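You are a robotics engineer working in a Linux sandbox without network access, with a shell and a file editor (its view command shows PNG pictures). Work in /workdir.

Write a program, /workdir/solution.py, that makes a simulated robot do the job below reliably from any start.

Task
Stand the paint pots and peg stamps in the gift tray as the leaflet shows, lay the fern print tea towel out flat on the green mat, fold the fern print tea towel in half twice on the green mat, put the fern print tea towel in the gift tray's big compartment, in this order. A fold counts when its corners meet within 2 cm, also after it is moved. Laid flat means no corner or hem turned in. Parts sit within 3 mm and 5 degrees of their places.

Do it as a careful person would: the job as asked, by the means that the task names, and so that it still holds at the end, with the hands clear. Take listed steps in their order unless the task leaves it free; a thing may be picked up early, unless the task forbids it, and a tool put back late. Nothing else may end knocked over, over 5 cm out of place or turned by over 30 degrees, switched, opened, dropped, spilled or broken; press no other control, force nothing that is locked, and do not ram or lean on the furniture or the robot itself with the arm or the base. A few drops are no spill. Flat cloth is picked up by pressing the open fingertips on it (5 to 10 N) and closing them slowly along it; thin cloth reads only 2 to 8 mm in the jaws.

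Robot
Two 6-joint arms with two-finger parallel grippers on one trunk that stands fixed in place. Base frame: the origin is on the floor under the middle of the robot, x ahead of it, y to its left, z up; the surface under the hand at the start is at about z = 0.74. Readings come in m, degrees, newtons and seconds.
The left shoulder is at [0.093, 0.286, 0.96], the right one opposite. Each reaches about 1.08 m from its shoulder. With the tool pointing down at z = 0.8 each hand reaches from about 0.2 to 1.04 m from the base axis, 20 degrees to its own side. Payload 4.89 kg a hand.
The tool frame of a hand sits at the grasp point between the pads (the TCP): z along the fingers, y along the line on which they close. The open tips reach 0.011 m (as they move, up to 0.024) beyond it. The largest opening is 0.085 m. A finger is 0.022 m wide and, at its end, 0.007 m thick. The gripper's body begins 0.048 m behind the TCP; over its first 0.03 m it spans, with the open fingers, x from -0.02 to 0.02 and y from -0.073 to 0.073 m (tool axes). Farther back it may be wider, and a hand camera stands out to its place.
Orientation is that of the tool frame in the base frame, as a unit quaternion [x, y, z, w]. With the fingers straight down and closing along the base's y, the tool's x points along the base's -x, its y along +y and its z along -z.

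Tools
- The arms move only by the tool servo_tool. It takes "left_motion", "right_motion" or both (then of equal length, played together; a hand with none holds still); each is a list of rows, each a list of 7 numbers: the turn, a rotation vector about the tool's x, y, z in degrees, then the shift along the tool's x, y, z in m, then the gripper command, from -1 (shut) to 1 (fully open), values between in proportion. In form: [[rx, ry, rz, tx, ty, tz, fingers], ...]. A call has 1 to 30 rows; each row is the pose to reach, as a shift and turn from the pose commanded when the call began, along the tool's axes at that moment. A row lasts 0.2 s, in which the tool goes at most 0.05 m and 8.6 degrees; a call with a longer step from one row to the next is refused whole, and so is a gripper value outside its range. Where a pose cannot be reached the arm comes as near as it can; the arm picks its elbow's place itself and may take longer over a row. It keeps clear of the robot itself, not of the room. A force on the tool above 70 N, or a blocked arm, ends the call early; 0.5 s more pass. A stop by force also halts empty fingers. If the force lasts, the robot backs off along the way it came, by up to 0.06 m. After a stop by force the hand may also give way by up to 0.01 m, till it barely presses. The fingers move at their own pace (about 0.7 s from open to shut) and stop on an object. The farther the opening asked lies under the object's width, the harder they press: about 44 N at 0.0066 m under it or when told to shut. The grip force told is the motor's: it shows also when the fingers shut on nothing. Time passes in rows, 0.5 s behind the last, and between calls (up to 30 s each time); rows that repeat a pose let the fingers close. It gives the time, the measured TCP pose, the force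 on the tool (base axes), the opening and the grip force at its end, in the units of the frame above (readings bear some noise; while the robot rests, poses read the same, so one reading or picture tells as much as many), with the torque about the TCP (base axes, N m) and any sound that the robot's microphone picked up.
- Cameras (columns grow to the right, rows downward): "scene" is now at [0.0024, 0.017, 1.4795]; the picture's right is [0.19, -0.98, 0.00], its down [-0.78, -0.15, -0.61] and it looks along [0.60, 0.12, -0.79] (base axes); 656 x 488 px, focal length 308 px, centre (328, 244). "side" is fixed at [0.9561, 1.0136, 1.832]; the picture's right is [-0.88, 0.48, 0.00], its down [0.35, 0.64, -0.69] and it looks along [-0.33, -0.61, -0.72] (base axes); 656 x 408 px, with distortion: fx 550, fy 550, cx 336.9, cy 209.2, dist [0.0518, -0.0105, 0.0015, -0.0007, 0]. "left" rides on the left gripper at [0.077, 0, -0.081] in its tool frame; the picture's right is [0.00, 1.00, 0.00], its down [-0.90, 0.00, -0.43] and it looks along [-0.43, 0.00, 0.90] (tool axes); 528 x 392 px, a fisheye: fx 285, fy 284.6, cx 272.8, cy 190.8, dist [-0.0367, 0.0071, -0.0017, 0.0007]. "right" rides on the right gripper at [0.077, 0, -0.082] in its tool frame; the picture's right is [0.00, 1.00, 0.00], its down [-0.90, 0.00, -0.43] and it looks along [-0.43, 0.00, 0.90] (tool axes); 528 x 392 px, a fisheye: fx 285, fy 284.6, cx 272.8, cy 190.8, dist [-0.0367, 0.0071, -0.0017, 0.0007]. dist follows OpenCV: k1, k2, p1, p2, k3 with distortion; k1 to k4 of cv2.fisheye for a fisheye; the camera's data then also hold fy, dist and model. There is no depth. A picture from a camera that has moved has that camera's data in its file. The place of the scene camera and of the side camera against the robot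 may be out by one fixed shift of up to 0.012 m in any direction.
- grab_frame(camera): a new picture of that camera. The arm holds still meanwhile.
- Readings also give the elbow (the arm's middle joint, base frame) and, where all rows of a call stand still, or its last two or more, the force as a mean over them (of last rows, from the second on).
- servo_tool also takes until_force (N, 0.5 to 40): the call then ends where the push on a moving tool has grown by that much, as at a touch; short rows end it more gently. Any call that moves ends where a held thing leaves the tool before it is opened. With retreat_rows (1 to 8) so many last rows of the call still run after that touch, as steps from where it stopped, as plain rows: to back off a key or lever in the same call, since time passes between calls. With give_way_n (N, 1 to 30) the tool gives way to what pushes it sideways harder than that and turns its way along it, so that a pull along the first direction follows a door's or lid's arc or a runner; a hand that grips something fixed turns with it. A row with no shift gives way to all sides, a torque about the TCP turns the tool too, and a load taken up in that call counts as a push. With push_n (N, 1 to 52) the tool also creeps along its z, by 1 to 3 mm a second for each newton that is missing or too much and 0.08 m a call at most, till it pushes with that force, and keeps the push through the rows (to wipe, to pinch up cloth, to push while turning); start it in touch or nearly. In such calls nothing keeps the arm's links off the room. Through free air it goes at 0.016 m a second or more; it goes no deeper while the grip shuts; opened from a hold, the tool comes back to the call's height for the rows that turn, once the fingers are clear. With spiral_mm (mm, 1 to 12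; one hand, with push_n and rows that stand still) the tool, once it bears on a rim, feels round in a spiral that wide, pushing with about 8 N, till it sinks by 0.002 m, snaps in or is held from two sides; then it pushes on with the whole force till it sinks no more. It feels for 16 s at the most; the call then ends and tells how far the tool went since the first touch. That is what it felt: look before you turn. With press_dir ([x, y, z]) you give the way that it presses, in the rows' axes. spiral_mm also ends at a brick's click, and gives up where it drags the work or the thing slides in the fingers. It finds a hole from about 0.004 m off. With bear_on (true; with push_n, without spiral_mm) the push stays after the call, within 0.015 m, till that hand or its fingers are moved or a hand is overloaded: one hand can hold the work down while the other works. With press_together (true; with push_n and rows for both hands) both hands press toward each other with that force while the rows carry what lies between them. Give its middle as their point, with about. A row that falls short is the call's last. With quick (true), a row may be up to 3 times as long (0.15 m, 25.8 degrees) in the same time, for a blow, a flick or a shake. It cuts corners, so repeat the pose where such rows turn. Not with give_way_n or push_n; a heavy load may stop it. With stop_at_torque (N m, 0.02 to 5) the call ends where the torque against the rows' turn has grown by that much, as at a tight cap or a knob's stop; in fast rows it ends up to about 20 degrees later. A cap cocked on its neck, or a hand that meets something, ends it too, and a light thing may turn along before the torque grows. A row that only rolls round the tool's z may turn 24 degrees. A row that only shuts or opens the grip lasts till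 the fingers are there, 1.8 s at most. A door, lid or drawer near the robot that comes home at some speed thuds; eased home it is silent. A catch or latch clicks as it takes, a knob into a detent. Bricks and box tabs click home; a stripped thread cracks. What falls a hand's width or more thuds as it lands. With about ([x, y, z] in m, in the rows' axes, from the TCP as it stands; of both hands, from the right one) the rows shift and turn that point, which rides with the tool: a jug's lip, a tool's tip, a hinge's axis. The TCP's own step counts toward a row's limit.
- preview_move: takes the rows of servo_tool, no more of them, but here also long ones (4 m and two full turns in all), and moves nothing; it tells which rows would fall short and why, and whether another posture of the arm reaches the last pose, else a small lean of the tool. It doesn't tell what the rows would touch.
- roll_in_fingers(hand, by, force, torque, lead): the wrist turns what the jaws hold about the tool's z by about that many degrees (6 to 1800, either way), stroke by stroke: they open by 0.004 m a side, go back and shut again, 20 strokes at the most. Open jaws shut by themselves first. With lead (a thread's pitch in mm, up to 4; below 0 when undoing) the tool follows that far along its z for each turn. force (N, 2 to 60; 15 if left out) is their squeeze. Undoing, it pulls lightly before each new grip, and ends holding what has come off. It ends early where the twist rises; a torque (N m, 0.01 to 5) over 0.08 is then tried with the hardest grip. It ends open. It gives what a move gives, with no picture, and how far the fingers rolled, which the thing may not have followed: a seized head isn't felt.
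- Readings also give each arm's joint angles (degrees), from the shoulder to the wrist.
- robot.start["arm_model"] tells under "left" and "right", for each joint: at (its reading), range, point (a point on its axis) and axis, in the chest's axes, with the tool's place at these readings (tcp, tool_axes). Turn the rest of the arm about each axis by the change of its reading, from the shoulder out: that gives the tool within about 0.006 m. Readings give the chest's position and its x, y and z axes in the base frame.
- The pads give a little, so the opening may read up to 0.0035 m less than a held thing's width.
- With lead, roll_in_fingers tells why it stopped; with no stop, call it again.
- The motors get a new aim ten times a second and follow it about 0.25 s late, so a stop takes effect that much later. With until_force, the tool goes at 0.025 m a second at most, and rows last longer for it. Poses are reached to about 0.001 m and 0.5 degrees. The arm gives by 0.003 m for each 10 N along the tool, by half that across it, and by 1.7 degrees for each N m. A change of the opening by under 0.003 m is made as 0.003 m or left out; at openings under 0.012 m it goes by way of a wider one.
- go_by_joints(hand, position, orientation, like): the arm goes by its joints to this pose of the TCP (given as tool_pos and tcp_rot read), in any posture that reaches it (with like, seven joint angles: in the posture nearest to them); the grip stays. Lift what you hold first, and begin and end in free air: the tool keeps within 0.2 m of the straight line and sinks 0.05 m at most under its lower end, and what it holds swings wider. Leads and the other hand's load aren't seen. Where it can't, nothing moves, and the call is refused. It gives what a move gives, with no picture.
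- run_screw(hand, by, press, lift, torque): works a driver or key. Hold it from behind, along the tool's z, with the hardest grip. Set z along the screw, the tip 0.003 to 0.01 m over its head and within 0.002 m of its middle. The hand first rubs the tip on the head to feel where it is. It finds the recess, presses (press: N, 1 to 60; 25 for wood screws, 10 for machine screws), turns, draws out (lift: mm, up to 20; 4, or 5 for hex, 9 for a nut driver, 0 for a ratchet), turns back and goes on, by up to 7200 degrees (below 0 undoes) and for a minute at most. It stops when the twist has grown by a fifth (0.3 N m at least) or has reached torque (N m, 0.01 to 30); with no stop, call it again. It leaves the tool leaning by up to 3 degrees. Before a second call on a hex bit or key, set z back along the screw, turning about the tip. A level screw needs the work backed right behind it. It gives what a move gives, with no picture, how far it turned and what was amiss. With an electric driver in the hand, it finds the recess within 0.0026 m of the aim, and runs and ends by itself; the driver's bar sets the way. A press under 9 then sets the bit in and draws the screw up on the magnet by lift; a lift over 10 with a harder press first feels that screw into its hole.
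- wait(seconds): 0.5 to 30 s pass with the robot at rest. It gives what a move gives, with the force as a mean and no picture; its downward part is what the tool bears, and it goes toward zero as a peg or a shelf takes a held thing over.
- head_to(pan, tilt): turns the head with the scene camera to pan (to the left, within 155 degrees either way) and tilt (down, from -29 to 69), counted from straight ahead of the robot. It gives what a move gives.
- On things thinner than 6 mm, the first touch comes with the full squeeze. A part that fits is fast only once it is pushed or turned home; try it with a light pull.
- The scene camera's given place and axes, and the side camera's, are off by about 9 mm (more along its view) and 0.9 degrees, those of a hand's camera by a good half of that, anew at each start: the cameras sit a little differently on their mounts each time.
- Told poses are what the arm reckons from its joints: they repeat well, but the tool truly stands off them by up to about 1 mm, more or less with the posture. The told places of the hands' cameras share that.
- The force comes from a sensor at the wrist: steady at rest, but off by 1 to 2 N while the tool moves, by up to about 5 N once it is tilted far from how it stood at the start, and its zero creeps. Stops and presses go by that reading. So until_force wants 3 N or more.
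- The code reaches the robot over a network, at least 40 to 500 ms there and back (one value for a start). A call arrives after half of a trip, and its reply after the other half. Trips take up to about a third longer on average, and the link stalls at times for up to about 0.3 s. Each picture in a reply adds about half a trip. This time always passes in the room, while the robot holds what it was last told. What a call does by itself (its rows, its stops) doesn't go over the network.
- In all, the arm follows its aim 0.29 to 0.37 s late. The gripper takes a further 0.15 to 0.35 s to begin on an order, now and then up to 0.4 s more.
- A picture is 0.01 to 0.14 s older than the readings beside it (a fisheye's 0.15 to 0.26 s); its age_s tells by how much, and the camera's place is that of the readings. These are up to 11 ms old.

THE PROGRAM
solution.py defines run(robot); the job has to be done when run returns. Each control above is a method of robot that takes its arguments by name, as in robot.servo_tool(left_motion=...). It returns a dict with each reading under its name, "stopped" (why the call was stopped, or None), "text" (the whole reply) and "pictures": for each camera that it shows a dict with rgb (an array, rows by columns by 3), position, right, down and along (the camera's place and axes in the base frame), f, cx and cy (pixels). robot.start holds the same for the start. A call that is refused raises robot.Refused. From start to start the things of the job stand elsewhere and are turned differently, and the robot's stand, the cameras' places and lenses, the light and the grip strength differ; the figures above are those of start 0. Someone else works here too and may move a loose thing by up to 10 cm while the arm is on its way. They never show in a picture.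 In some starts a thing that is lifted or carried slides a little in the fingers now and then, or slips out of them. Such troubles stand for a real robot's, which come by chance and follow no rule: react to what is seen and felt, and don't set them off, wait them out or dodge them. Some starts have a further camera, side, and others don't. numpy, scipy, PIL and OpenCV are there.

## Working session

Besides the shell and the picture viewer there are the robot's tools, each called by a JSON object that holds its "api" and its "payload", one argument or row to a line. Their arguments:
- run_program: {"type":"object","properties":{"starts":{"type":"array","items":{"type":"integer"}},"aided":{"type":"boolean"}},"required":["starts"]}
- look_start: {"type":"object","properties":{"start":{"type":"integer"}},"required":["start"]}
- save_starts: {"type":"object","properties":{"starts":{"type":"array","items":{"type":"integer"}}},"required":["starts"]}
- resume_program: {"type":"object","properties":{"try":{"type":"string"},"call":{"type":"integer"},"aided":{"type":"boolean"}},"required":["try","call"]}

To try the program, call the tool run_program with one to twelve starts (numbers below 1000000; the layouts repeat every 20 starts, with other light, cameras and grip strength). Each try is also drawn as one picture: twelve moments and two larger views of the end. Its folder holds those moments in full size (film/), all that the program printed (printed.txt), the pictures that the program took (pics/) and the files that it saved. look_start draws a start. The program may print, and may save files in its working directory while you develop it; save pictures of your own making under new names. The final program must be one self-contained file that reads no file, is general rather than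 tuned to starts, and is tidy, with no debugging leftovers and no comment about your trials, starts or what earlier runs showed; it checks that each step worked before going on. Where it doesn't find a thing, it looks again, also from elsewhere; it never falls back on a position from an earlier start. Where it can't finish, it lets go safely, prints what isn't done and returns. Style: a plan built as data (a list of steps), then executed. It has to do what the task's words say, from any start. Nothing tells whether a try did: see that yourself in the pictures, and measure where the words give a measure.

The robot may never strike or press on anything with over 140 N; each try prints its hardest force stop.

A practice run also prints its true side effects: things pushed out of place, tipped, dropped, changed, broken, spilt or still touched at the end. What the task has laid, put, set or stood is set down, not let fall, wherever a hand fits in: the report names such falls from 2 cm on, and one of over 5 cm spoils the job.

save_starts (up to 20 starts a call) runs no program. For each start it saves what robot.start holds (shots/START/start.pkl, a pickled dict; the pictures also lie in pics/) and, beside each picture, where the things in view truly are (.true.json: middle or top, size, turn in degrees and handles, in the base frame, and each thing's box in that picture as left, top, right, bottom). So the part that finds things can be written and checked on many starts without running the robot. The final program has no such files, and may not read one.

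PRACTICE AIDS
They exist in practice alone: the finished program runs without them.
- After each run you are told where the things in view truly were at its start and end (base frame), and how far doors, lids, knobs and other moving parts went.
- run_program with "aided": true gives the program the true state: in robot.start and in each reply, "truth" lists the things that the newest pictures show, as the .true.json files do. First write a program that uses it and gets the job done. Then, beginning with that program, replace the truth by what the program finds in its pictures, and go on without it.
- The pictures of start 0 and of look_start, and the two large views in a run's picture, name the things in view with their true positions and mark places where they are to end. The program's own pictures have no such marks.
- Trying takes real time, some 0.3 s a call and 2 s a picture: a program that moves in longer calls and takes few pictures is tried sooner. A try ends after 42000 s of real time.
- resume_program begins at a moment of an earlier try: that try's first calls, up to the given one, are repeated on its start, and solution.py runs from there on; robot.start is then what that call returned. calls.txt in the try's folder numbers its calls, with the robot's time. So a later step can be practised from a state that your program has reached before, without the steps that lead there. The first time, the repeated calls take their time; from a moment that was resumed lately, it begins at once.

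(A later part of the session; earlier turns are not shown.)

```bash
cd /workdir; cat src/l_fold.py
```

```text
# ---------------------------------------------------------------- folding the towel and putting it in the tray

ASKEW = 12.0  # the turn with which the strip is laid, which keeps the arms apart at the second fold
SPINE = 50.0  # the way that the second fold's crease is laid to face, for the left hand to get under it


def fits(outline, width, length):
    """Whether an outline is a rectangle whose sides lie within the (least, most) of a width and a length."""
    least, most = np.array([width, width, length, length]).T
    return bool((least < outline.sides()).all() and (outline.sides() < most).all() and outline.gaps().max() < 0.02)


def is_strip(outline):
    return fits(outline, (0.138, 0.159), (0.42, 0.448))


def is_quarter(outline):
    return fits(outline, (0.138, 0.167), (0.204, 0.231))


def is_stowed(points):
    """Whether the towel's points, in the tray's axes, fill a quarter's rectangle inside the big compartment."""
    if len(points) < 100 or (np.abs(points - COMPARTMENT) > COMPARTMENT_HALF + 0.01).any(1).mean() > 0.005:
        return False
    width, length = sorted(cv2.minAreaRect(points.astype(np.float32))[1])
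    return 0.135 < width < 0.178 and 0.195 < length < 0.242 and cv2.contourArea(cv2.convexHull(points.astype(np.float32))) > 0.88 * width * length


class Folder:
    """Folds by pinching up both ends of the middle line and drawing the hanging halves onto the mat together."""

    def __init__(self, cloth):
        self.cloth, self.rig, self.bench = cloth, cloth.rig, cloth.bench

    def side(self, angle):
        """The middle and the outward normal of the towel's side that faces most nearly that way on the mat."""
        frame, way = self.cloth.outline.frame(), direction(self.bench.mat.yaw + angle)
        sides = [((first + last) / 2, left_of(unit(first - last))) for first, last in zip(frame, np.roll(frame, -1, 0))]
        return max(sides, key=lambda side: side[1] @ way)

    def pinch_line(self, left, right, span, pitch=0.0):
        """Gathers a ridge at two spots on the line of the fold."""
        inward = {"left": unit(right - left), "right": unit(left - right)}
        self.cloth.pinch({h: Grip(spot, left_of(inward[h]), inward[h], True, heading(inward[h]), span, pitch)
                          for h, spot in zip(HANDS, (left, right))})

    def comb(self, depth, aside):
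        """Hangs the halves beyond the table's front edge and draws them over it, which keeps their hems together."""
        cloth, mat = self.cloth, self.bench.mat
        edge = -mat.half[0] - MARGIN
        cloth.swing(cloth.middle(), depth + 0.04, rest=2)
        cloth.swing(cloth.middle(), depth + 0.04, wrap(mat.yaw + 90 - heading(cloth.bar())))
        cloth.swing(mat.point([edge - 0.05, aside]), depth + 0.04)
        cloth.swing(mat.point([edge - 0.05, aside]), 0.025, rest=2)
        cloth.swing(mat.point([edge + depth, aside]), 0.018, step=0.015)

    def settle(self, is_neat):
        self.cloth.release(*HANDS, opening=0.026)
        if not is_neat(self.cloth.look()):
            raise Trouble("the corners of the fold don't meet")

    def first(self):
        """Brings the long hems together; the crease is drawn taut so that it gets no pleat."""
        cloth, mat, span = self.cloth, self.bench.mat, 0.07
        self.pinch_line(*(middle - 0.016 * outward for middle, outward in (self.side(90), self.side(-90))), span)
        spread = cloth.spread()
        cloth.swing(cloth.middle(), 0.03)
        cloth.stretch(spread + 0.025)
        self.comb((SHORT - span) / 2, 0.0)
        cloth.swing(mat.point([-0.018, 0.0]), 0.013, ASKEW, lean=-30 * direction(mat.yaw + ASKEW), step=0.015)
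        self.settle(is_strip)

    def second(self):
        """Brings the strip's ends together; only a narrow pinch takes up both of its layers evenly."""
        cloth, mat, span, steps = self.cloth, self.bench.mat, 0.042, 4
        hems, outward = self.side(180)
        self.pinch_line(hems - (cloth.outline.sides()[:2].mean() - 0.025) * outward, hems - 0.016 * outward, span, 8.0)
        self.comb((LONG - span) / 2, -0.06 - mat.centre[1])
        pivot = cloth.middle()[:2] - 0.15 * direction(mat.yaw)
        for share in np.linspace(0, 1, steps + 1)[1:]:
            way = direction(mat.yaw + share * SPINE)
            pivot = pivot + 0.11 / steps * way
            cloth.swing(pivot + 0.15 * way, 0.018 - 0.005 * share, SPINE / steps, lean=-15 * share * way, step=0.015)
        self.settle(is_quarter)

    def way_in(self, outward):
        """The way along the big compartment that the left hand can best take the towel's crease."""
        cloth, tray = self.cloth, self.bench.tray

        def merit(way):
            yaw = cloth.held["left"].yaw + wrap(heading(way) - heading(outward))
            places = [at(tray.point(COMPARTMENT) + along * way, TABLE + height) for along, height in ((-0.17, 0.28), (0.1, 0.04))]
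            return min(20, *(self.rig.room("left", place, tool(yaw)) for place in places)) - 0.1 * abs(yaw)

        return max((direction(tray.yaw), direction(tray.yaw + 180)), key=merit)

    def stow(self):
        """Takes all layers at the second crease, and draws the towel over the tray's rim into the big compartment."""
        cloth, tray = self.cloth, self.bench.tray
        crease, outward = self.side(SPINE)
        length = cloth.outline.sides()[2:].mean()
        self.bench.park("right")
        self.rig.rise("left", CRUISE)
        cloth.scoop("left", crease, outward)
        depth, way = length - SCOOP, self.way_in(outward)
        rim, lean = tray.point(COMPARTMENT) - tray.half[0] * way, -25 * way
        cloth.swing(cloth.middle()[:2] - 0.15 * depth * outward, 0.5 * depth, step=0.02)
        cloth.swing(cloth.middle()[:2] - 0.4 * depth * outward, depth + 0.07, step=0.02)
        cloth.swing(rim - 0.035 * way, depth + 0.07, wrap(heading(way) - heading(outward)), lean=lean)
        cloth.swing(rim - 0.035 * way, depth + 0.008, lean=lean, rest=3)
        for along, height in ((0.23, 0.85), (0.45, 0.72), (0.65, 0.45), (0.76, 0.2)):
            cloth.swing(rim + along * depth * way, TRAY_RIM - TABLE + height * depth, lean=lean, step=0.015)
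        cloth.swing(tray.point(COMPARTMENT) + (depth - length / 2 - 0.002) * way, 0.02, lean=lean, step=0.012)
        cloth.release("left", opening=0.02)
        if not is_stowed(tray.local(cloth.look_at_tray()[0])):
            raise Trouble("the towel doesn't lie neatly in the big compartment")
```

```bash
cd /workdir; cat src/k_spread.py src/m_plan.py
```

```text
# ---------------------------------------------------------------- spreading the towel

SPREAD_STEPS = 24

Move = collections.namedtuple("Move", "cost grips then")  # pinches by hand, and what is done with them


class Spreader:
    """Goes hand over hand from corner to corner: lays the towel by a diagonal, by a short hem, and at last by a long hem."""

    def __init__(self, cloth):
        self.cloth, self.bench = cloth, cloth.bench
        self.chance = np.random.default_rng(0)
        self.sequels = None  # lists the moves for the free hand while the other one holds on
        self.shunned = []
        self.lays = self.lays_in_a_row = 0

    def is_flat(self, outline):
        """Whether the towel lies on the mat at its full size, with no hem or corner turned in."""
        mat, slack = self.bench.mat, 0.001 * np.clip(self.lays - 2, 0, 5)
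        return bool(outline.area > (0.975 - 2 * slack) * LONG * SHORT and outline.gaps().max() < 0.011 + slack
                    and (outline.sides() > np.array([SHORT, SHORT, LONG, LONG]) - 0.007 - slack).all()
                    and (np.abs(mat.local(outline.frame())) < mat.half).all())

    def grip_at(self, outline, corner, toward):
        """A pinch at a corner, if it can be along the edge that runs most nearly toward a point."""
        for way in sorted((1, -1), key=lambda w: corner.edges[w] @ (corner.tip - toward)):
            grip = Grip.at_corner(corner.tip, corner.edges[way], way * left_of(corner.edges[way]))
            finger = grip.spot + np.array([[0.0, -0.004], [0.012, -0.002], [0.012, 0.01]]) @ [grip.along, grip.inward]
            if corner.flaw < 4 and outline.chart.lookup(outline.mask, finger).all():
                return grip
        return Grip(corner.tip + 0.034 * corner.inward, left_of(corner.inward), corner.inward, centred=True)

    def doubt(self, corner):
        """The cost of relying on a corner; chance keeps a choice that leads nowhere from being made again and again."""
        shunned = sum(distance(corner.tip, spot) < 0.06 for spot in self.shunned)
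        return min(corner.flaw, 4) + 3 * shunned + self.chance.uniform(0, 0.4)

    def any_corners(self, outline, hands):
        """Moves that begin anew, with the towel hanging from one corner."""
        for corner in outline.corners:
            grip = self.grip_at(outline, corner, outline.centre)
            for hand in hands:
                across = SIDE[hand] * self.bench.mat.local(grip.spot)[1] < 0
                yield Move(20 + self.doubt(corner) - 8 * distance(corner.tip, outline.centre) + across, {hand: grip}, self.hang)

    def far_hem(self, outline):
        """The move that lays a nearly flat towel once more."""
        frame = outline.frame()
        for first, last in zip(frame, np.roll(frame, -1, 0)):
            along, corners = unit(last - first), [outline.corner_near(first), outline.corner_near(last)]
            clean = all(c.flaw < 3.5 and distance(c.tip, end) < 0.025 for c, end in zip(corners, (first, last)))
            if clean and along[1] > 0.8 and distance(first, last) > LONG - 0.04 and self.lays_in_a_row < 3:
                grips = {hand: Grip.at_corner(corner.tip, -SIDE[hand] * along, left_of(along)) for hand, corner in zip(HANDS, corners[::-1])}
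                yield Move(0, grips, self.lay_by_long_hem)

    def far_ends(self, outline, holder):
        """Moves that take the corner which hung lowest."""
        anchor = self.cloth.tips(holder)
        for corner in outline.corners:
            grip, length = self.grip_at(outline, corner, anchor[:2]), distance(at(corner.tip, TABLE), anchor)
            yield Move(10 + self.doubt(corner) / 2 - 30 * length, {OTHER[holder]: grip}, self.lay_by_diagonal)

    def hem_ends(self, outline, holder, lengths, side, then):
        """Moves that take the other end of a hem, beyond which the towel lies toward the robot (side 1) or away from it (-1)."""
        anchor = self.cloth.tips(holder)
        for corner in outline.corners:
            grip, length = self.grip_at(outline, corner, anchor[:2]), distance(at(corner.tip, TABLE), anchor)
            lies = SIDE[holder] * left_of(anchor[:2] - corner.tip) @ corner.inward
            if lengths[0] < length < lengths[1] and side * lies > 0 and corner.flaw < 3.5 and outline.has_edge(corner, anchor[:2]):
                yield Move(self.doubt(corner), {OTHER[holder]: grip}, then)

    def is_feasible(self, move):
        """Whether the pinches lie on the mat, within reach and clear of the other hand; turns them to suit the move."""
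        cloth, mat = self.cloth, self.bench.mat
        if len({*move.grips, *cloth.held}) == 2:
            left, right = (move.grips[h].spot if h in move.grips else cloth.tips(h)[:2] for h in HANDS)
            if distance(left, right) < 0.17 or left[1] - right[1] < 0.05:
                return False
            for grip in move.grips.values():
                grip.yaw = wrap(heading(left - right) - 90)
        return all((np.abs(mat.local(grip.start)) < mat.half + 0.005).all() and cloth.stance(hand, grip) is not None
                   for hand, grip in move.grips.items())

    def hand_over(self, keeper):
        if OTHER[keeper] in self.cloth.held:
            self.shunned = [self.cloth.tips(OTHER[keeper])[:2]]
            self.cloth.release(OTHER[keeper])

    def hang(self, keeper):
        self.hand_over(keeper)
        self.cloth.trail(keeper)
        self.sequels, self.shunned, self.lays_in_a_row = self.far_ends, [], 0

    def lay_by_diagonal(self, keeper):
        """Leaves the towel as a triangle, out of which its other two corners stand."""
        cloth = self.cloth
        spread = cloth.hoist()
        if spread < 0.39:
            return self.hang(keeper)
        cloth.lay_out(1, *((0.25, [0.08, 0.0]) if spread > LONG else (0.28, [0.12, 0.0])))
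        self.hand_over(keeper)
        self.sequels = functools.partial(self.hem_ends, lengths=(0.19, 0.34), side=-1, then=self.lay_by_short_hem)

    def lay_by_short_hem(self, keeper):
        """Leaves the towel drawn out toward the robot, with its far corners bare."""
        cloth = self.cloth
        if cloth.hoist() > SHORT:
            return self.hang(keeper)
        cloth.lay_out(-1, 0.28, [-0.21, -0.08 * SIDE[keeper]], floor=0.12)
        self.hand_over(keeper)
        cloth.swing(self.bench.mat.point([-0.19, 0.2 * SIDE[keeper]]), 0.1)
        self.sequels = functools.partial(self.hem_ends, lengths=(0.3, 0.45), side=1, then=self.lay_by_long_hem)

    def lay_by_long_hem(self, keeper):
        cloth = self.cloth
        if not 0.32 < cloth.hoist() < LONG - 0.015:
            return self.hang(keeper)
        cloth.lay_out(1, SHORT - 2 * INSET, [SHORT / 2 - INSET - 0.012, 0.0])
        cloth.smooth_out()
        self.lays, self.lays_in_a_row = self.lays + 1, self.lays_in_a_row + 1

    def advance(self):
        """Looks, and makes the next move; tells whether the towel lies flat."""
        cloth = self.cloth
        holder = next(iter(cloth.held), None)
        if holder and self.sequels is None:
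            self.hang(holder)
        outline = cloth.look() if holder else cloth.find()
        if holder:
            moves = [*self.sequels(outline, holder), *self.any_corners(outline, [OTHER[holder]])]
        elif self.is_flat(outline):
            return True
        else:
            moves = [*self.far_hem(outline), *self.any_corners(outline, HANDS)]
        move = next(filter(self.is_feasible, sorted(moves, key=lambda move: move.cost)), None)
        if move is None:
            self.sequels = None
            raise Trouble("no corner of the towel is within reach")
        keeper = list(move.grips)[-1]
        if len(move.grips) + len(cloth.held) == 1:
            self.bench.park(OTHER[keeper])
        self.shunned += [grip.start for grip in move.grips.values()]
        cloth.pinch(move.grips)
        self.sequels, self.shunned = None, []
        move.then(keeper)
        return False

    def spread(self):
        """Lays the towel out flat on the mat."""
        cloth, troubles = self.cloth, 0
        self.sequels, self.shunned, self.lays_in_a_row = None, [], 0
        for _ in range(SPREAD_STEPS):
            try:
                if self.advance():
                    return
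                troubles = 0
            except Trouble as trouble:
                print(f"{trouble}; looking again")
                troubles += 1
                cloth.free_empty_hands()
                if troubles % 3 == 0 or len(cloth.held) == 2:
                    cloth.put_down()
                elif troubles % 3 == 2:
                    self.sequels = None
        raise Trouble("the towel doesn't lie flat")


# ---------------------------------------------------------------- the plan

SETBACKS = 10  # how many failed steps are made good before the robot gives up

Step = collections.namedtuple("Step", "what action needs", defaults=[None])  # needs tests the towel's outline


def make_plan(bench, cloth):
    packer, spreader, folder = Packer(bench), Spreader(cloth), Folder(cloth)
    return [
        Step("find the mat and the tray", bench.get_bearings),
        *(Step(f"stand the {name} in its hole", functools.partial(packer.pack, name)) for name in HOLES),
        Step("check that every part sits in its hole", packer.review),
        Step("lay the towel out flat on the mat", spreader.spread),
        Step("fold the towel in half", folder.first, spreader.is_flat),
        Step("fold the towel in half again", folder.second, is_strip),
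        Step("find the tray again", packer.review, is_quarter),
        Step("put the towel in the big compartment", folder.stow, is_quarter),
        Step("take the hands away", bench.stand_back)]


def recover(plan, index, bench, cloth):
    """Lets go after a failed step, and gives the latest step up to it for which the towel is fit."""
    outline = None
    with contextlib.suppress(Trouble):
        cloth.put_down()
        bench.let_go()
        outline = cloth.look() if plan[index].needs else None
    while plan[index].needs and not (outline and plan[index].needs(outline)):
        index -= 1
    return index


def run(robot):
    bench = Bench(robot)
    cloth = Cloth(bench)
    plan, index, setbacks = make_plan(bench, cloth), 0, 0
    while index < len(plan) and setbacks <= SETBACKS:
        try:
            plan[index].action()
            index += 1
        except Trouble as trouble:
            print(f"Couldn't {plan[index].what}: {trouble}.")
            index, setbacks = recover(plan, index, bench, cloth), setbacks + 1
    print("Not done: " + "; ".join(step.what for step in plan[index:]) + "." if plan[index:] else "The job is done.")
```

```bash
cd /workdir; cat src/i_towel.py src/c_rig.py
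```

```text
# ---------------------------------------------------------------- seeing the towel

LONG, SHORT = 0.434, 0.295  # the towel's sides
PACE = 0.002  # spacing of an outline's points


def is_white(colour):
    red, green, blue = np.moveaxis(colour, -1, 0)
    return (red > 0.88 * green) & (red < 1.14 * green) & (blue > 0.82 * green) & (blue < 1.08 * green)


def towel_at_tray(picture, tray, mat):
    """The points of the largest white patch in or beside the tray, and how deep each lies inside its edge."""
    chart = Chart(tray.point(COMPARTMENT), 0.3, 0.002)
    colour = chart.view(picture, smooth(picture), TRAY_FLOOR + 0.004)
    in_tray = (np.abs(tray.local(chart.points)) < tray.half + 0.01).all(-1)
    ahead = mat.local(chart.points)[..., 0]
    white = is_white(colour) & (colour[..., 1] > np.percentile(colour[in_tray, 1], 30)) & (in_tray | (np.abs(ahead) < mat.half[0] + 0.02))
    patch = ndimage.binary_fill_holes(closed(largest(opened(white, 2)), 6))
    return chart.points[patch], ndimage.distance_transform_edt(patch)[patch] * chart.cell


def towel_mask(picture, chart, mat):
    """Where a picture shows the towel on a chart of the table top, and where it shows anything at all."""
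    colour = chart.view(picture, smooth(picture, 0.6), TABLE)
    seen = chart.view(picture, picture.clear.astype(np.float32), TABLE) > 0.99
    red, green, blue = np.moveaxis(colour, -1, 0)
    on_mat = (np.abs(mat.local(chart.points)) < mat.half - 0.003).all(-1)
    bare = is_mat(colour) & (blue < 0.885 * green)
    level = np.median(green[bare & on_mat & seen]) if (bare & on_mat & seen).any() else 80.0
    white = is_white(colour) & (green > 0.95 * level)
    teal = (red < 0.9 * green) & (blue > 0.885 * green) & (green > 0.8 * level)
    brown = (red > 1.1 * green) & (red < 1.8 * green) & (blue + 0.36 * red > 1.21 * green) & (blue < 0.9 * green) & (green > 0.6 * level)
    cloth = np.where(on_mat, ~bare & (colour.max(-1) > 0.4 * level), white | teal | brown) & seen
    labels, count = ndimage.label(opened(closed(opened(cloth, 1), 1), 2))
    pieces = 1 + np.flatnonzero(ndimage.sum(white & on_mat, labels, 1 + np.arange(count)) * chart.cell ** 2 > 0.001)
    return ndimage.binary_fill_holes(np.isin(labels, pieces)), seen


def resample(ring):
    """A closed line with its points evenly spaced."""
    ring = np.r_[ring, ring[:1]]
    steps = np.r_[0, np.cumsum(np.linalg.norm(np.diff(ring[:, :2], axis=0), axis=1))]
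    marks = np.linspace(0, steps[-1], int(steps[-1] / PACE), endpoint=False)
    return np.stack([np.interp(marks, steps, column) for column in ring.T], -1)


def fit_line(points):
    """Middle, direction (from the first point to the last) and scatter of the line through points."""
    middle = points.mean(0)
    way = np.linalg.svd(points - middle, full_matrices=False)[2][0]
    way = way * np.sign(way @ (points[-1] - points[0]) + 1e-12)
    return middle, way, float(np.std((points - middle) @ left_of(way)))


def crossing(line, other):
    """Where two lines, each given by a point and a direction, meet."""
    return line[0] + line[1] * ((other[0] - line[0]) @ left_of(other[1])) / (line[1] @ left_of(other[1]))


def signed_depth(mask):
    """How many cells each cell lies inside a mask's edge; below zero outside."""
    depth = ndimage.distance_transform_edt(mask) - ndimage.distance_transform_edt(~mask)
    return depth - 0.5 * np.sign(depth)


class Corner:
    """A bend of the outline: its tip, the ways along both edges, and how unlike a bare corner of the towel it is."""

    def __init__(self, outline, index):
        self.index = index
        arcs = [outline.arc(index + way * 4, index + way * 20) for way in (1, -1)]
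        (first, ahead, scatter), (second, behind, other_scatter) = (fit_line(arc[:, :2]) for arc in arcs)
        self.edges = {1: ahead, -1: behind}
        self.angle = (heading(behind) - heading(ahead)) % 360
        self.inward = direction(heading(ahead) + self.angle / 2)
        self.tip = outline.points[index]
        if 25 < self.angle < 155:
            self.tip = crossing((first, ahead), (second, behind))
        self.height = max(float(np.mean(arc[:, 2])) for arc in arcs)
        self.flaw = (abs(self.angle - 90) / 15 + max(self.height - 0.003, 0) / 0.008 + max(scatter, other_scatter) / 0.002
                     + max(distance(self.tip, outline.points[index]) - 0.004, 0) / 0.005)


class Outline:
    """The towel's outline from above, anticlockwise, with the height of the edge from its shift between views."""

    def __init__(self, pictures, mat):
        chart = self.chart = Chart(mat.centre, mat.half + [0.028, 0.07], 0.0012)
        masks, seen = (np.array(layers) for layers in zip(*(towel_mask(p, chart, mat) for p in pictures)))
        self.mask = ndimage.binary_fill_holes(largest(2 * masks.sum(0) >= np.maximum(seen.sum(0), 1)))
        if self.mask.sum() * chart.cell ** 2 < 0.004:
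            raise Trouble("the towel isn't to be seen")
        ring = max(cv2.findContours(self.mask.astype(np.uint8), cv2.RETR_EXTERNAL, cv2.CHAIN_APPROX_NONE)[0], key=len)[::-1, 0]
        ring = resample(ndimage.gaussian_filter1d(chart.point(ring), 1.5, axis=0, mode="wrap"))
        tangents = np.roll(ring, -2, 0) - np.roll(ring, 2, 0)
        normals = tangents[:, ::-1] * [1, -1] / np.maximum(np.linalg.norm(tangents, axis=1, keepdims=True), 1e-9)
        cells = chart.index(ring)[:, ::-1].T
        shifts, slopes, weights = [], [], []
        for picture, mask, clear in zip(pictures, masks, seen):
            shifts.append(ndimage.map_coordinates(signed_depth(mask), cells, order=1, mode="nearest") * chart.cell)
            slopes.append(((ring - picture.place[:2]) * normals).sum(1) / (picture.place[2] - TABLE))
            margin = chart.lookup(ndimage.distance_transform_edt(clear), ring) * chart.cell
            weights.append(margin > np.abs(shifts[-1]) + 0.004)
        shifts, slopes, weights = np.array(shifts), np.array(slopes), np.array(weights) + 1e-6
        shift, slope = (np.average(values, axis=0, weights=weights) for values in (shifts, slopes))
        moments = [ndimage.gaussian_filter1d((weights * (slopes - slope) * values).sum(0), 2, mode="wrap")
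                   for values in (shifts - shift, slopes - slope)]
        heights = np.clip(moments[0] / (moments[1] + 0.003), 0, 0.06)
        ring = resample(np.c_[ring + normals * (shift - heights * slope)[:, None], heights])
        self.points, self.heights = ring[:, :2], ring[:, 2]
        self.area = cv2.contourArea(self.points.astype(np.float32))
        self.centre = chart.points[self.mask].mean(0)
        self.corners = self.find_corners()

    def arc(self, first, last):
        """The points from one index to another, with their heights."""
        indices = np.arange(first, last, 1 if last > first else -1) % len(self.points)
        return np.c_[self.points[indices], self.heights[indices]]

    def find_corners(self):
        """The convex bends, the most corner-like first."""
        ahead, behind = (np.roll(self.points, way, 0) - self.points for way in (-8, 8))
        bend = ahead[:, 0] * behind[:, 1] - ahead[:, 1] * behind[:, 0]
        angles = np.degrees(np.arctan2(bend, (ahead * behind).sum(1))) % 360
        peaks = np.flatnonzero((angles == ndimage.minimum_filter1d(angles, 13, mode="wrap")) & (angles < 150))
        return sorted((Corner(self, index) for index in peaks), key=lambda corner: corner.flaw)

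    def frame(self):
        """The four points, anticlockwise, where the lines along the sides of a roughly rectangular outline meet."""
        box = cv2.boxPoints(cv2.minAreaRect(self.points.astype(np.float32))).astype(float)
        box = sorted(box, key=lambda point: heading(point - box.mean(0)))
        lines = []
        for first, last in zip(box, np.roll(box, -1, 0)):
            along, inward = ((self.points - first) @ way for way in (unit(last - first), left_of(unit(last - first))))
            side = self.points[(np.abs(along / distance(first, last) - 0.5) < 0.42) & (inward < 0.04)]
            lines.append(fit_line(side if len(side) > 10 else np.array([first, last])))
        return np.array([crossing(lines[k - 1], lines[k]) for k in range(4)])

    def sides(self):
        """The lengths of the frame's sides, the shortest first."""
        frame = self.frame()
        return np.sort(np.linalg.norm(frame - np.roll(frame, 1, 0), axis=1))

    def gaps(self):
        """How far the outline stays from each point of the frame."""
        return np.linalg.norm(self.points - self.frame()[:, None], axis=2).min(1)

    def has_edge(self, corner, point):
        """Whether a straight edge runs from a corner toward a point."""
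        count = int(0.65 * distance(corner.tip, point) / PACE)
        lines = (fit_line(self.arc(corner.index + 4 * way, corner.index + count * way)[:, :2]) for way in (1, -1))
        return any(scatter < 0.007 and along @ unit(point - corner.tip) > 0.87 for _, along, scatter in lines)

    def corner_near(self, point):
        return min(self.corners, key=lambda corner: distance(corner.tip, point))

    def shift(self, picture, spot, mat):
        """How far the outline around a spot is off in a closer picture; None if it doesn't fit there."""
        chart = Chart(spot, 0.2, 0.001)
        mask, seen = towel_mask(picture, chart, mat)
        points = picture.on_plane(picture.project(at(self.points, TABLE + self.heights)), TABLE)
        margin = ndimage.distance_transform_edt(np.pad(seen, 1))[1:-1, 1:-1] * chart.cell
        points = points[chart.lookup(margin, points) > 0.012]
        if len(points) < 20 or not mask.any():
            return None
        weights = np.exp(-np.linalg.norm(points - spot, axis=1) / 0.06)
        depths = signed_depth(mask) * chart.cell

        def gaps(shift):
            return ndimage.map_coordinates(depths, chart.index(points + shift)[:, ::-1].T, order=1, mode="nearest")

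        shift = least_squares(lambda s: np.r_[weights * gaps(s), 0.1 * s], np.zeros(2), x_scale=0.01, loss="soft_l1", f_scale=0.001).x
        return shift if np.average(np.abs(gaps(shift)), weights=weights) < 0.008 and np.linalg.norm(shift) < 0.015 else None


# ---------------------------------------------------------------- the robot

class Arm:
    """Kinematics of one arm, to tell beforehand which poses it reaches."""

    def __init__(self, model, chest):
        self.chest = np.array(chest, float)
        self.moving = [i for i, axis in enumerate(model["axis"]) if np.any(axis)]
        self.zero = np.array(model["at"], float)[self.moving]
        self.limits = np.array(model["range"], float)[self.moving]
        self.points = np.array(model["point"], float)[self.moving]
        self.axes = np.array([unit(model["axis"][i]) for i in self.moving])
        self.tcp = np.array(model["tcp"], float)
        self.tool_axes = Rotation.from_matrix(np.array(model["tool_axes"], float).T).as_matrix()

    def forward(self, angles):
        turns = Rotation.from_rotvec(self.axes * (angles - self.zero)[:, None], degrees=True).as_matrix()
        axes, shift, joints, lines = np.eye(3), self.chest, [], []
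        for point, axis, step in zip(self.points, self.axes, turns):
            joints.append(axes @ point + shift)
            lines.append(axes @ axis)
            axes = axes @ step
            shift = joints[-1] - axes @ point
        return axes @ self.tcp + shift, axes @ self.tool_axes, np.array(joints), np.array(lines)

    def solve(self, place, axes, seed):
        """Joint angles for a pose in the posture of seed, or None."""
        angles = np.array(seed, float)
        for _ in range(60):
            tcp, tool_axes, joints, lines = self.forward(angles)
            error = np.r_[place - tcp, 0.3 * Rotation.from_matrix(axes @ tool_axes.T).as_rotvec()]
            if np.linalg.norm(error) < 3e-4:
                return angles
            jacobian = np.r_[np.cross(lines, tcp - joints).T, 0.3 * lines.T]
            step = np.degrees(np.linalg.solve(jacobian.T @ jacobian + 1e-4 * np.eye(6), jacobian.T @ error))
            angles += step * min(1.0, 20 / np.abs(step).max())
        return None

    def room(self, angles):
        """Degrees left before a joint's end, a stretched elbow or a straight wrist."""
        if angles is None:
            return -90.0
        ends = np.minimum(angles - self.limits[:, 0], self.limits[:, 1] - angles).min()
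        return float(min(ends, angles[2] - 12, angles[4] - 15, 165 - angles[4]))


class Rig:
    """Moves the hands to poses in the base frame and takes pictures."""

    def __init__(self, robot):
        self.robot = robot
        self.reading = robot.start
        self.arms = {h: Arm(robot.start["arm_model"][h], robot.start["chest position"]) for h in HANDS}
        self.aim = {h: self.pose(h) for h in HANDS}
        self.opening = {h: WIDE for h in HANDS}
        self.mount = {h: np.zeros(6) for h in HANDS}
        self.balance = {h: np.ones(3) for h in HANDS}

    def pose(self, hand):
        return (np.array(self.reading[hand + "_tool_pos"], float),
                Rotation.from_quat(self.reading[hand + "_tcp_rot"]).as_matrix())

    def width(self, hand):
        return self.reading[hand + "_grip_width"]

    def torque(self, hand, lever):
        """The torque on the tool about a point that lies by lever from the TCP."""
        return np.array(self.reading[hand + "_wrist_torque"]) - np.cross(lever, self.reading[hand + "_wrist_force"])

    def room(self, hand, place, axes):
        arm = self.arms[hand]
        return arm.room(arm.solve(np.asarray(place, float), axes, arm.zero))

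    def picture(self, hand):
        picture = Picture(self.robot.grab_frame(camera=hand)["pictures"][hand], self.mount[hand], self.balance[hand])
        picture.hide_gripper(*self.pose(hand), self.width(hand))
        return picture

    def play(self, tracks, **options):
        """Sends each hand through its list of (place, axes, opening); gives why it stopped, or None."""
        length = max(len(track) for track in tracks.values())
        tracks = {h: track + track[-1:] * (length - len(track)) for h, track in tracks.items()}
        for first in range(0, length, 30):
            motions = {}
            for hand, track in tracks.items():
                origin, frame = self.aim[hand]
                motions[hand + "_motion"] = [
                    np.r_[Rotation.from_matrix(frame.T @ axes).as_rotvec(degrees=True), frame.T @ (place - origin),
                          np.clip(2 * opening / WIDE - 1, -1, 1)].tolist()
                    for place, axes, opening in track[first:first + 30]]
            try:
                self.reading = self.robot.servo_tool(**motions, **options)
            except self.robot.Refused as refusal:
                raise Trouble(f"a move was refused ({refusal})") from refusal
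            stopped = self.reading["stopped"]
            for hand, track in tracks.items():
                place, axes, self.opening[hand] = track[first:first + 30][-1]
                if not stopped and "push_n" not in options and distance(self.pose(hand)[0], place) > 0.012:
                    stopped = "fell short"
            for hand, track in tracks.items():
                self.follow(hand, *track[first:first + 30][-1][:2], bool(stopped or "push_n" in options))
            if stopped:
                return stopped
        return None

    def follow(self, hand, place, axes, cut_short):
        """Keeps the record of the commanded pose, from which rows count, in line with the readings."""
        now, now_axes = self.pose(hand)
        twist = Rotation.from_matrix(axes.T @ now_axes).as_rotvec()
        twist_share = 1.0 if np.linalg.norm(twist) > np.radians(1.2) else 0.0 if cut_short else 0.25
        share = 1.0 if cut_short or distance(now, place) > 0.002 else 0.25
        self.aim[hand] = (place + share * (now - place), axes @ Rotation.from_rotvec(twist_share * twist).as_matrix())

    def track(self, hand, poses, step=0.045, rows=1):
        """Rows along straight legs through (place, axes, opening) poses; None keeps a value."""
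        (place, axes), opening, track = self.aim[hand], self.opening[hand], []
        for pose in poses:
            pose = tuple(pose) + (None,) * (3 - len(pose))
            goal = place if pose[0] is None else np.asarray(pose[0], float)
            goal_axes = axes if pose[1] is None else pose[1]
            opening = opening if pose[2] is None else pose[2]
            angle = 10 * Rotation.from_matrix(axes.T @ between(axes, goal_axes, 0.1)).magnitude()
            count = int(max(rows, np.ceil(distance(goal, place) / step), np.ceil(angle / 0.135)))
            track += [(place + (goal - place) * k / count, between(axes, goal_axes, k / count), opening)
                      for k in range(1, count + 1)]
            place, axes = goal, goal_axes
        return track

    def go(self, hand, *poses, step=0.045, rest=0, **options):
        """Moves one hand through the poses and rests for some rows."""
        track = self.track(hand, poses, step)
        return self.play({hand: track + track[-1:] * rest}, **options)

    def grip(self, hand, opening):
        return self.go(hand, (None, None, opening))

    def rise(self, hand, z, **options):
        place = self.aim[hand][0]
        return self.go(hand, (at(place, z),), **options) if place[2] < z - 0.001 else None

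    def move(self, step=0.045, rest=0, options=None, **goals):
        """Moves the hands together, each to a (place, axes, opening), and rests for some rows."""
        rows = max(len(self.track(h, [goal], step)) for h, goal in goals.items())
        tracks = {h: self.track(h, [goal], step, rows) for h, goal in goals.items()}
        return self.play({h: t + t[-1:] * rest for h, t in tracks.items()}, **(options or {}))
```

```bash
cd /workdir; cat src/z_dev.py src/z_dev2.py exp/r15.py dev/mkres.py dev/x.sh dev/l.sh; cat src/g_bench.py
```

```text
# ======== development hooks
import json as _json, time as _time, pickle as _pickle
np.set_printoptions(precision=1, suppress=True, linewidth=200)
_log = open('log.txt', 'w')
TRUTH = {}
_state = dict(n=0, calls=0, t0=_time.time())
def log(*a):
    print(f"[{_state.get('t', 0):6.1f} c{_state['calls']}]", *a, file=_log, flush=True)
class Spy:
    def __init__(self, robot):
        self._r = robot; self.start = robot.start; self.Refused = robot.Refused; self.note(robot.start)
    def note(self, rep):
        tr = rep.get('truth') or []
        for t in (tr['things'] if isinstance(tr, dict) else tr): TRUTH[t['name']] = t
        if 't' in rep: _state['t'] = rep['t']
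    def __getattr__(self, name):
        f = getattr(self._r, name)
        def call(**k):
            rep = f(**k); _state['calls'] += 1; self.note(rep); self.last = rep
            if rep.get('stopped') or 'spiral_mm' in k or 'ound' in rep.get('text', ''):
                hands = [h for h in HANDS if h + '_motion' in k]
                log('   stop:', str(rep.get('stopped')).split('; the commanded')[0].replace('the force on the tool changed by as much as was asked', 'touch')[:300], [l for l in rep['text'].split('\n') if 'ound' in l or 'spiral' in l or 'felt' in l][:2] if not rep.get('stopped') else '',
                    *[(np.round(rep[h + '_tool_pos'], 4).tolist(), rep[h + '_wrist_force'], rep[h + '_grip_width']) for h in hands])
            return rep
        return call
_picture = Rig.picture
def _spy_picture(self, hand):
    p = _picture(self, hand); d = self.robot.last['pictures'][hand]
    _state['n'] += 1; name = f"p{_state['n']:03d}_{hand}"; p.name = name
    cv2.imwrite(name + '.png', p.rgb[..., ::-1])
    j = {k: (v.tolist() if hasattr(v, 'tolist') else v) for k, v in d.items() if k != 'rgb'}
    j.update(tcp=self.pose(hand)[0].tolist(), tcp_axes=self.pose(hand)[1].tolist(), width=self.width(hand), mount=self.mount[hand].tolist(), balance=self.balance[hand].tolist(), truth=TRUTH)
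    _json.dump(j, open(name + '.json', 'w')); log('   pic', name)
    return p
Rig.picture = _spy_picture
def true_of(name):
    for n, t in TRUTH.items():
        if n.split()[0] == name.split()[0] and n.split()[-1] == name.split()[-1]: return t
def show(v):
    if isinstance(v, Part):
        t = true_of(v.name); e = f" err {(v.centre - t['centre']) * 1000} tilt {t['tilt']}" if t else ''
        return f"<{v.name} {'L%d' % heading(v.axis) if v.lying else 'S' if v.axis[2] > 0 else 'UPSIDE'} {np.round(v.centre * 1000)}{e}>"
    if isinstance(v, Picture): return getattr(v, 'name', 'pic')
    if isinstance(v, np.ndarray): return str(v * 1000) if v.ndim == 1 and v.size < 7 else f'arr{v.shape}'
    if isinstance(v, (list, tuple)): return '(' + ', '.join(show(x) for x in v[:8]) + ')'
    if isinstance(v, float): return f'{v:.4g}'
    return str(v)[:100] if isinstance(v, (str, int, bool, np.bool_, type(None), dict)) else type(v).__name__
def trace(cls, *names):
    for n in names:
        def wrapper(self, *a, _f=getattr(cls, n), _n=n, **k):
            log(_n, show(a))
            try: r = _f(self, *a, **k)
            except Trouble as e: log(_n, 'TROUBLE', e); raise
            if r is not None: log('  ', _n, '->', show(r))
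            return r
        setattr(cls, n, wrapper)
def draw_outline(o, pictures, name, marks=()):
    ims = [o.chart.view(p, p.rgb, TABLE) for p in pictures]
    im = np.ascontiguousarray(ims[0][..., ::-1]).copy()
    clear = o.chart.view(pictures[0], pictures[0].clear.astype(np.float32), TABLE) > 0.99
    for p, i in list(zip(pictures, ims))[1:]:
        c = o.chart.view(p, p.clear.astype(np.float32), TABLE) > 0.99
        im[c & ~clear] = i[..., ::-1][c & ~clear]; clear |= c
    im = np.ascontiguousarray(im.transpose(1, 0, 2)[::-1, ::-1]); H, W = im.shape[:2]
    def px(p):
        c = o.chart.index(p); return int(round(W - 1 - c[1])), int(round(H - 1 - c[0]))
    for p, h in zip(o.points, o.heights):
        cv2.circle(im, px(p), 1, (255, 0, 0) if h < 0.004 else (0, 255, 255) if h < 0.008 else (0, 128, 255) if h < 0.015 else (0, 0, 255), -1)
    for c in o.corners:
        if c.flaw < 5:
            cv2.circle(im, px(c.tip), 3, (255, 0, 255), -1)
            cv2.putText(im, f'{c.flaw:.1f}', px(c.tip - 0.012 * c.inward), 0, 0.5, (255, 255, 255), 1, cv2.LINE_AA)
    t = TRUTH.get('fern print tea towel')
    for k, c in enumerate(t['own_corners'] if t else []):
        cv2.drawMarker(im, px(np.array(c[:2])), (0, 0, 0), cv2.MARKER_TILTED_CROSS, 9, 1)
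        cv2.putText(im, f"{'abcd'[k]}{(c[2] - .74) * 1000:.0f}", px(np.array(c[:2]) + [-0.012, 0]), 0, 0.45, (0, 0, 160), 1, cv2.LINE_AA)
    for m in marks: cv2.drawMarker(im, px(m), (0, 0, 255), cv2.MARKER_CROSS, 12, 2)
    cv2.putText(im, f'area {o.area / LONG / SHORT:.2f}', (W - 110, 14), 0, 0.5, (0, 0, 0), 1, cv2.LINE_AA)
    cv2.imwrite(name, im)
def towel_truth():
    t = TRUTH.get('fern print tea towel')
    if not t: return ''
    C = np.array(t['own_corners'])
    return f"T {np.round(C * 1000).astype(int).tolist()} open {t['lies_open']} top {t['top_z']} sides {np.round(np.linalg.norm(C - np.roll(C, -1, 0), axis=1) * 1000).astype(int).tolist()}"
_outline_init = Outline.__init__
def _spy_outline(self, pictures, mat):
    _outline_init(self, pictures, mat); _state['o'] = _state.get('o', 0) + 1; _state['outline'] = self
    name = f"o{_state['o']:02d}"; draw_outline(self, pictures, name + '.png')
    _json.dump(dict(pics=[p.name for p in pictures], mat=[mat.centre.tolist(), mat.yaw, mat.half.tolist()]), open(name + '.json', 'w'))
    log(name, f'area {self.area / LONG / SHORT:.2f}', [round(c.flaw, 1) for c in self.corners[:4]], np.round(np.array(cv2.minAreaRect(self.points.astype(np.float32))[1]) * 1000), towel_truth())
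Outline.__init__ = _spy_outline
trace(Cloth, 'trail', 'lay_out', 'smooth_out', 'put_down')
_shift = Outline.shift
def _spy_shift(self, *a):
    r = _shift(self, *a); log('   shift', None if r is None else r * 1000); return r
Outline.shift = _spy_shift
def nearest_corner(rig, hand):
    t = TRUTH.get('fern print tea towel')
    if not t: return ''
    p, a = rig.pose(hand); C = (np.array(t['own_corners']) - p) @ a * 1000 - [0, 0, 23.5]; k = np.linalg.norm(C, axis=1).argmin()
    return f"{'abcd'[k]} {C[k].round().astype(int).tolist()}"
_pinch = Cloth.pinch
def _spy_pinch(self, grips):
    name = f"o{_state['o']:02d}.png"; im = cv2.imread(name); o = _state['outline']; H, W = im.shape[:2]
    def px(p):
        c = o.chart.index(p); return int(round(W - 1 - c[1])), int(round(H - 1 - c[0]))
    for hand, grip in grips.items():
        for s in (-1, 1):
            m = grip.start + s * (grip.span / 2 + 0.003) * grip.along
            cv2.line(im, px(m - 0.011 * left_of(grip.along)), px(m + 0.011 * left_of(grip.along)), (0, 160, 0) if hand == 'left' else (160, 0, 160), 3)
    cv2.imwrite(name, im); t = _state['t']
    try: _pinch(self, grips)
    finally:
        if TRUTH: self.rig.picture(sorted(grips)[0])
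        for hand, grip in grips.items(): log('pinch', hand, grip.spot * 1000, 'yaw %.0f' % yaw_of(self.rig.aim[hand][1]), 'tilt %.0f' % np.degrees(np.arccos(min(1, -self.rig.aim[hand][1][2, 2]))), 'w', self.rig.width(hand), 'took %.0f' % (_state['t'] - t), nearest_corner(self.rig, hand))
Cloth.pinch = _spy_pinch
_stretch = Cloth.stretch
def _spy_stretch(self, longest):
    d = distance(self.tips('left'), self.tips('right')); _stretch(self, longest)
    log('stretch %.3f -> %.3f of %.3f' % (d, distance(self.tips('left'), self.tips('right')), longest), [self.rig.width(h) for h in HANDS], [nearest_corner(self.rig, h) for h in HANDS] if TRUTH and snap(self.rig) is None else '')
Cloth.stretch = _spy_stretch
_check = Cloth.check
def _spy_check(self, stopped):
    try: _check(self, stopped)
    except Trouble as e: log('   CHECK', e, {h: (self.rig.width(h), (self.rig.pose(h)[0] * 1000).round().tolist()) for h in self.held}, str(stopped)[:80]); raise
Cloth.check = _spy_check
def guarded(f):
    def run(robot):
        import traceback
        try: f(robot)
        except Exception: log(traceback.format_exc()); print('CRASH', traceback.format_exc().strip().split('\n')[-1])
        print('t', _state.get('t'), 'real', round(_time.time() - _state['t0']))
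    return run
def snap(rig, cam='scene', note=None):
    rgb = rig.robot.grab_frame(camera=cam)['pictures'][cam]['rgb']; _state['s'] = _state.get('s', 0) + 1
    cv2.imwrite(f"s{_state['s']:02d}.png", np.ascontiguousarray(rgb[..., ::-1]))
    if note is not None: log(f"s{_state['s']:02d}", note, towel_truth())
def fold_truth():
    t = TRUTH.get('fern print tea towel')
    if not t: return ''
    C = np.array(t['own_corners']); d = lambda i, j: int(round(distance(C[i], C[j]) * 1000))
    return f"ab {d(0, 1)} cd {d(2, 3)} bc {d(1, 2)} da {d(3, 0)} ac {d(0, 2)} bd {d(1, 3)}"
def corner_text():
    t = TRUTH.get('fern print tea towel')
    if not t: return ''
    C = np.round(np.array(t['own_corners']) * 1000).astype(int) - [0, 0, 740]
    return ' '.join(f"{k}({c[0]},{c[1]},{c[2]})" for k, c in zip('abcd', C))
def spy_swings(*cams):
    _swing, _release = Cloth.swing, Cloth.release
    def note(self, what):
        for cam in cams: snap(self.rig, cam)
        log(f"s{_state['s']:02d}", what, 'tip', (self.tips('left') - TABLE * UP) * 1000, [round(self.rig.width(h) * 1000, 1) for h in HANDS], corner_text())
    def swing(self, *a, **k): _swing(self, *a, **k); note(self, 'swing')
    def release(self, *a, **k): _release(self, *a, **k); note(self, 'release')
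    Cloth.swing, Cloth.release = swing, release
def legs(rig, what, hands, cam=None):
    snap(rig, cam or hands[0]); C = np.array(TRUTH['fern print tea towel']['own_corners']); txt = ''
    tips = {h: rig.pose(h)[0] + tip_reach(rig.width(h)) * rig.pose(h)[1][:, 2] for h in hands}
    bar = unit(tips['left'] - tips['right']) if len(hands) > 1 else rig.pose(hands[0])[1][:, 0]
    d = (C - np.mean(list(tips.values()), 0)) * 1000; out = d @ bar; leg = np.linalg.norm(d - np.outer(out, bar), axis=1)
    log(f"s{_state['s']:02d}", what, [round(rig.width(h) * 1000, 1) for h in hands], ' '.join(f"{'abcd'[k]}{leg[k]:.0f}/{out[k]:.0f}" for k in range(4)))
def true_tray(rig):
    snap(rig, 'scene'); t = TRUTH['gift tray']; return Tray(t['centre'][:2], t['yaw'])
def in_tray(tray):
    C = np.array(TRUTH['fern print tea towel']['own_corners']); m = np.array(TRUTH['fern print tea towel']['centre'])
    return f"mid {(tray.local(m) - COMPARTMENT) * 1000} z {np.round(C[:, 2] * 1000 - 745).astype(int).tolist()} top {TRUTH['fern print tea towel']['top_z']}"
_comb = Folder.comb
def _spy_comb(self, *a):
    _comb(self, *a); legs(self.rig, 'combed', HANDS)
Folder.comb = _spy_comb
def finish(bench, cloth, first):
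    f = Folder(cloth); bench.tray = true_tray(bench.rig); cloth.look()
    for step in (f.first, f.second)[first:]:
        try: step()
        except Trouble as e: print(e); log('TROUBLE', e); cloth.put_down()
        o = cloth.outline; log('FOLD', fold_truth(), o.sides() * 1000, o.gaps() * 1000, corner_text()); print(fold_truth())
    spine, outward = f.side(SPINE); log('spine', spine * 1000, heading(outward), o.heights[np.abs((o.points - spine) @ outward) < 0.008][::10] * 1000)
    f.stow(); bench.look('left', bench.tray.point(COMPARTMENT)); log('STOWED', fold_truth(), in_tray(bench.tray)); print(fold_truth())
# mkres.py run:call ... -> exp/res.py (what a resumed program needs)
import sys, json, pickle, glob, re, os
R={}
old='/workdir/exp/res.json'
if os.path.exists(old): R=json.load(open(old))
for a in sys.argv[1:]:
    run,call=a.split(':'); d='/workdir/runs/'+run
    t=[l.split()[1] for l in open(d+'/calls.txt') if l.split()[0]==call][0]
    s=int(re.search(r'start(\d+)',run).group(1))
    st=pickle.load(open(f'/workdir/shots/{s%20}/start.pkl','rb'))
    o=json.load(open(sorted(glob.glob(d+'/o*.json'))[0]))
    m={h:json.load(open(sorted(glob.glob(d+f'/p*_{h}.json'))[-1])) for h in ('left','right')}
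    R[t]=dict(name=a,mat=o['mat'],mount={h:m[h]['mount'] for h in m},balance={h:m[h]['balance'] for h in m},arm_model=st['arm_model'])
json.dump(R,open(old,'w'))
open('/workdir/exp/res.py','w').write('RES = '+repr(R)+'''
def resumed(robot):
    t = robot.start['t']; key = min(RES, key=lambda k: abs(float(k) - t)); R = RES[key]
    spy = Spy(robot); start = dict(robot.start)
    if 'left_tool_pos' not in start: start = dict(robot.wait(seconds=0.5))
    start['arm_model'] = R['arm_model']; spy.start = start
    bench = Bench(spy); rig = bench.rig; bench.mat = Mat(*R['mat'], TABLE); cloth = Cloth(bench)
    for h in HANDS:
        rig.mount[h] = np.array(R['mount'][h]); rig.balance[h] = np.array(R['balance'][h])
        if rig.width(h) < 0.02: cloth.held[h] = Grip([0, 0], [0, 1], [1, 0], yaw=yaw_of(rig.aim[h][1])); rig.opening[h] = 0.0
        else: rig.opening[h] = rig.width(h)
    log('resumed', R['name'], t, cloth.held)
    return R['name'], bench, rig, cloth
''')
print({k:v['name'] for k,v in R.items()})
#!/bin/bash
# x.sh file 'call text' : build a resume experiment
cd /workdir; (cat exp/res.py exp/$1.py; printf '@guarded\ndef run(robot):\n    %s\n' "$2") > exp/_r.py; ./build.sh exp/_r.py
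#!/bin/bash
# l.sh [n] : logs of the last n runs
cd /workdir; for d in $(ls -d runs/* | tail -${1:-1}); do echo "== $d"; grep -v -e "pic p" -e "shift" -e resumed $d/log.txt | cut -c1-${2:-170} | sed 's/^\[ *[0-9.]* /[/'; done
# ---------------------------------------------------------------- getting one's bearings

SIDE = {"left": 1, "right": -1}
OTHER = {"left": "right", "right": "left"}
CRUISE = TABLE + 0.15  # a height of the TCP that clears everything on the table


class Bench:
    """The robot at its table, and what it knows of the things on it."""

    def __init__(self, robot):
        self.rig = Rig(robot)
        self.mat = self.tray = None
        self.loose = {}
        self.packed = []

    def get_bearings(self):
        """Finds the mat, calibrates the hand cameras on its edges and finds the tray."""
        rig, views, mat = self.rig, {h: [] for h in HANDS}, None
        for ahead, aside in ((0.6, 0.33), (0.75, 0.22), (0.5, 0.22)):
            rig.move(rest=1, **{h: ([ahead, SIDE[h] * aside, 1.1], tool(0, -15), WIDE) for h in HANDS})
            for hand in HANDS:
                views[hand].append(rig.picture(hand))
            mat = sight_mat(views["left"] + views["right"])
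            if mat is not None and mat.half.min() > 0.16:
                break
        if mat is None:
            raise Trouble("the green mat isn't to be seen")
        for back, aside, height, yaw, pitch in ((0.06, 0.2, 0.24, 0, -15), (0.1, 0.22, 0.17, 80, -10), (0.1, 0.22, 0.17, -80, -10)):
            rig.move(rest=1, **{h: (at(mat.point([-back, SIDE[h] * aside]), TABLE + height), tool(SIDE[h] * yaw, pitch))
                                for h in HANDS})
            for hand in HANDS:
                views[hand].append(rig.picture(hand))
        for hand in HANDS:
            rig.balance[hand] = white_balance(views[hand], mat)
            for picture in views[hand]:
                picture.balance = rig.balance[hand]
        self.mat, rig.mount, misfit = calibrate(views, mat)
        if misfit > 1.0:
            raise Trouble("the hand cameras don't agree on the mat's edges")
        self.tray = sight_tray(views["left"], self.mat.point([0, 0.4]))

    def parking(self, hand):
        return at(self.mat.point([-0.1, SIDE[hand] * 0.42]), TABLE + 0.24), tool(0, -10)

    def park(self, hand):
        place = self.rig.aim[hand][0]
        if distance(place, self.parking(hand)[0]) > 0.01 and self.rig.go(hand, (at(place, max(place[2], CRUISE)),), self.parking(hand)):
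            self.rig.go(hand, self.parking(hand))

    def stand_back(self):
        for hand in HANDS:
            self.park(hand)

    def make_way(self, hand, spot):
        """Parks the other hand if it is near where this one is going."""
        if SIDE[hand] * (spot[1] - self.rig.aim[OTHER[hand]][0][1]) < 0.4:
            self.park(OTHER[hand])

    def travel(self, hand, place, axes, opening=None):
        """Takes a hand up, across and down to a pose."""
        self.make_way(hand, place)
        start, legs = self.rig.aim[hand][0], []
        if distance(start[:2], place[:2]) > 0.04:
            legs += [(at(start, CRUISE),)] * int(start[2] < CRUISE - 0.002)
            legs += [(at(place, CRUISE), axes, opening)] * int(place[2] < CRUISE - 0.002)
        return self.rig.go(hand, *legs, (place, axes, opening), rest=1)

    def look(self, hand, spot, height=0.26, opening=WIDE):
        """A picture from above a spot on the table, or from as near to it as the hand gets."""
        place, axes = at(np.asarray(spot, float) + [0.05, 0.0], TABLE + height), tool(0, -12)
        for _ in range(12):
            if self.rig.room(hand, place, axes) > 4:
                break
            place = place + at(0.03 * unit(self.parking(hand)[0][:2] - place[:2]), 0.0)
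        self.travel(hand, place, axes, opening)
        return self.rig.picture(hand)

    def let_go(self):
        """Sets down whatever the hands hold, opens them and lifts them clear."""
        rig = self.rig
        for hand in HANDS:
            if rig.width(hand) > rig.opening[hand] + 0.001 and rig.opening[hand] < 0.04:
                rig.go(hand, (at(rig.aim[hand][0], TABLE + 0.03),), step=0.005, until_force=5)
            if rig.opening[hand] < 0.05:
                rig.grip(hand, 0.052)
            rig.rise(hand, CRUISE)
```

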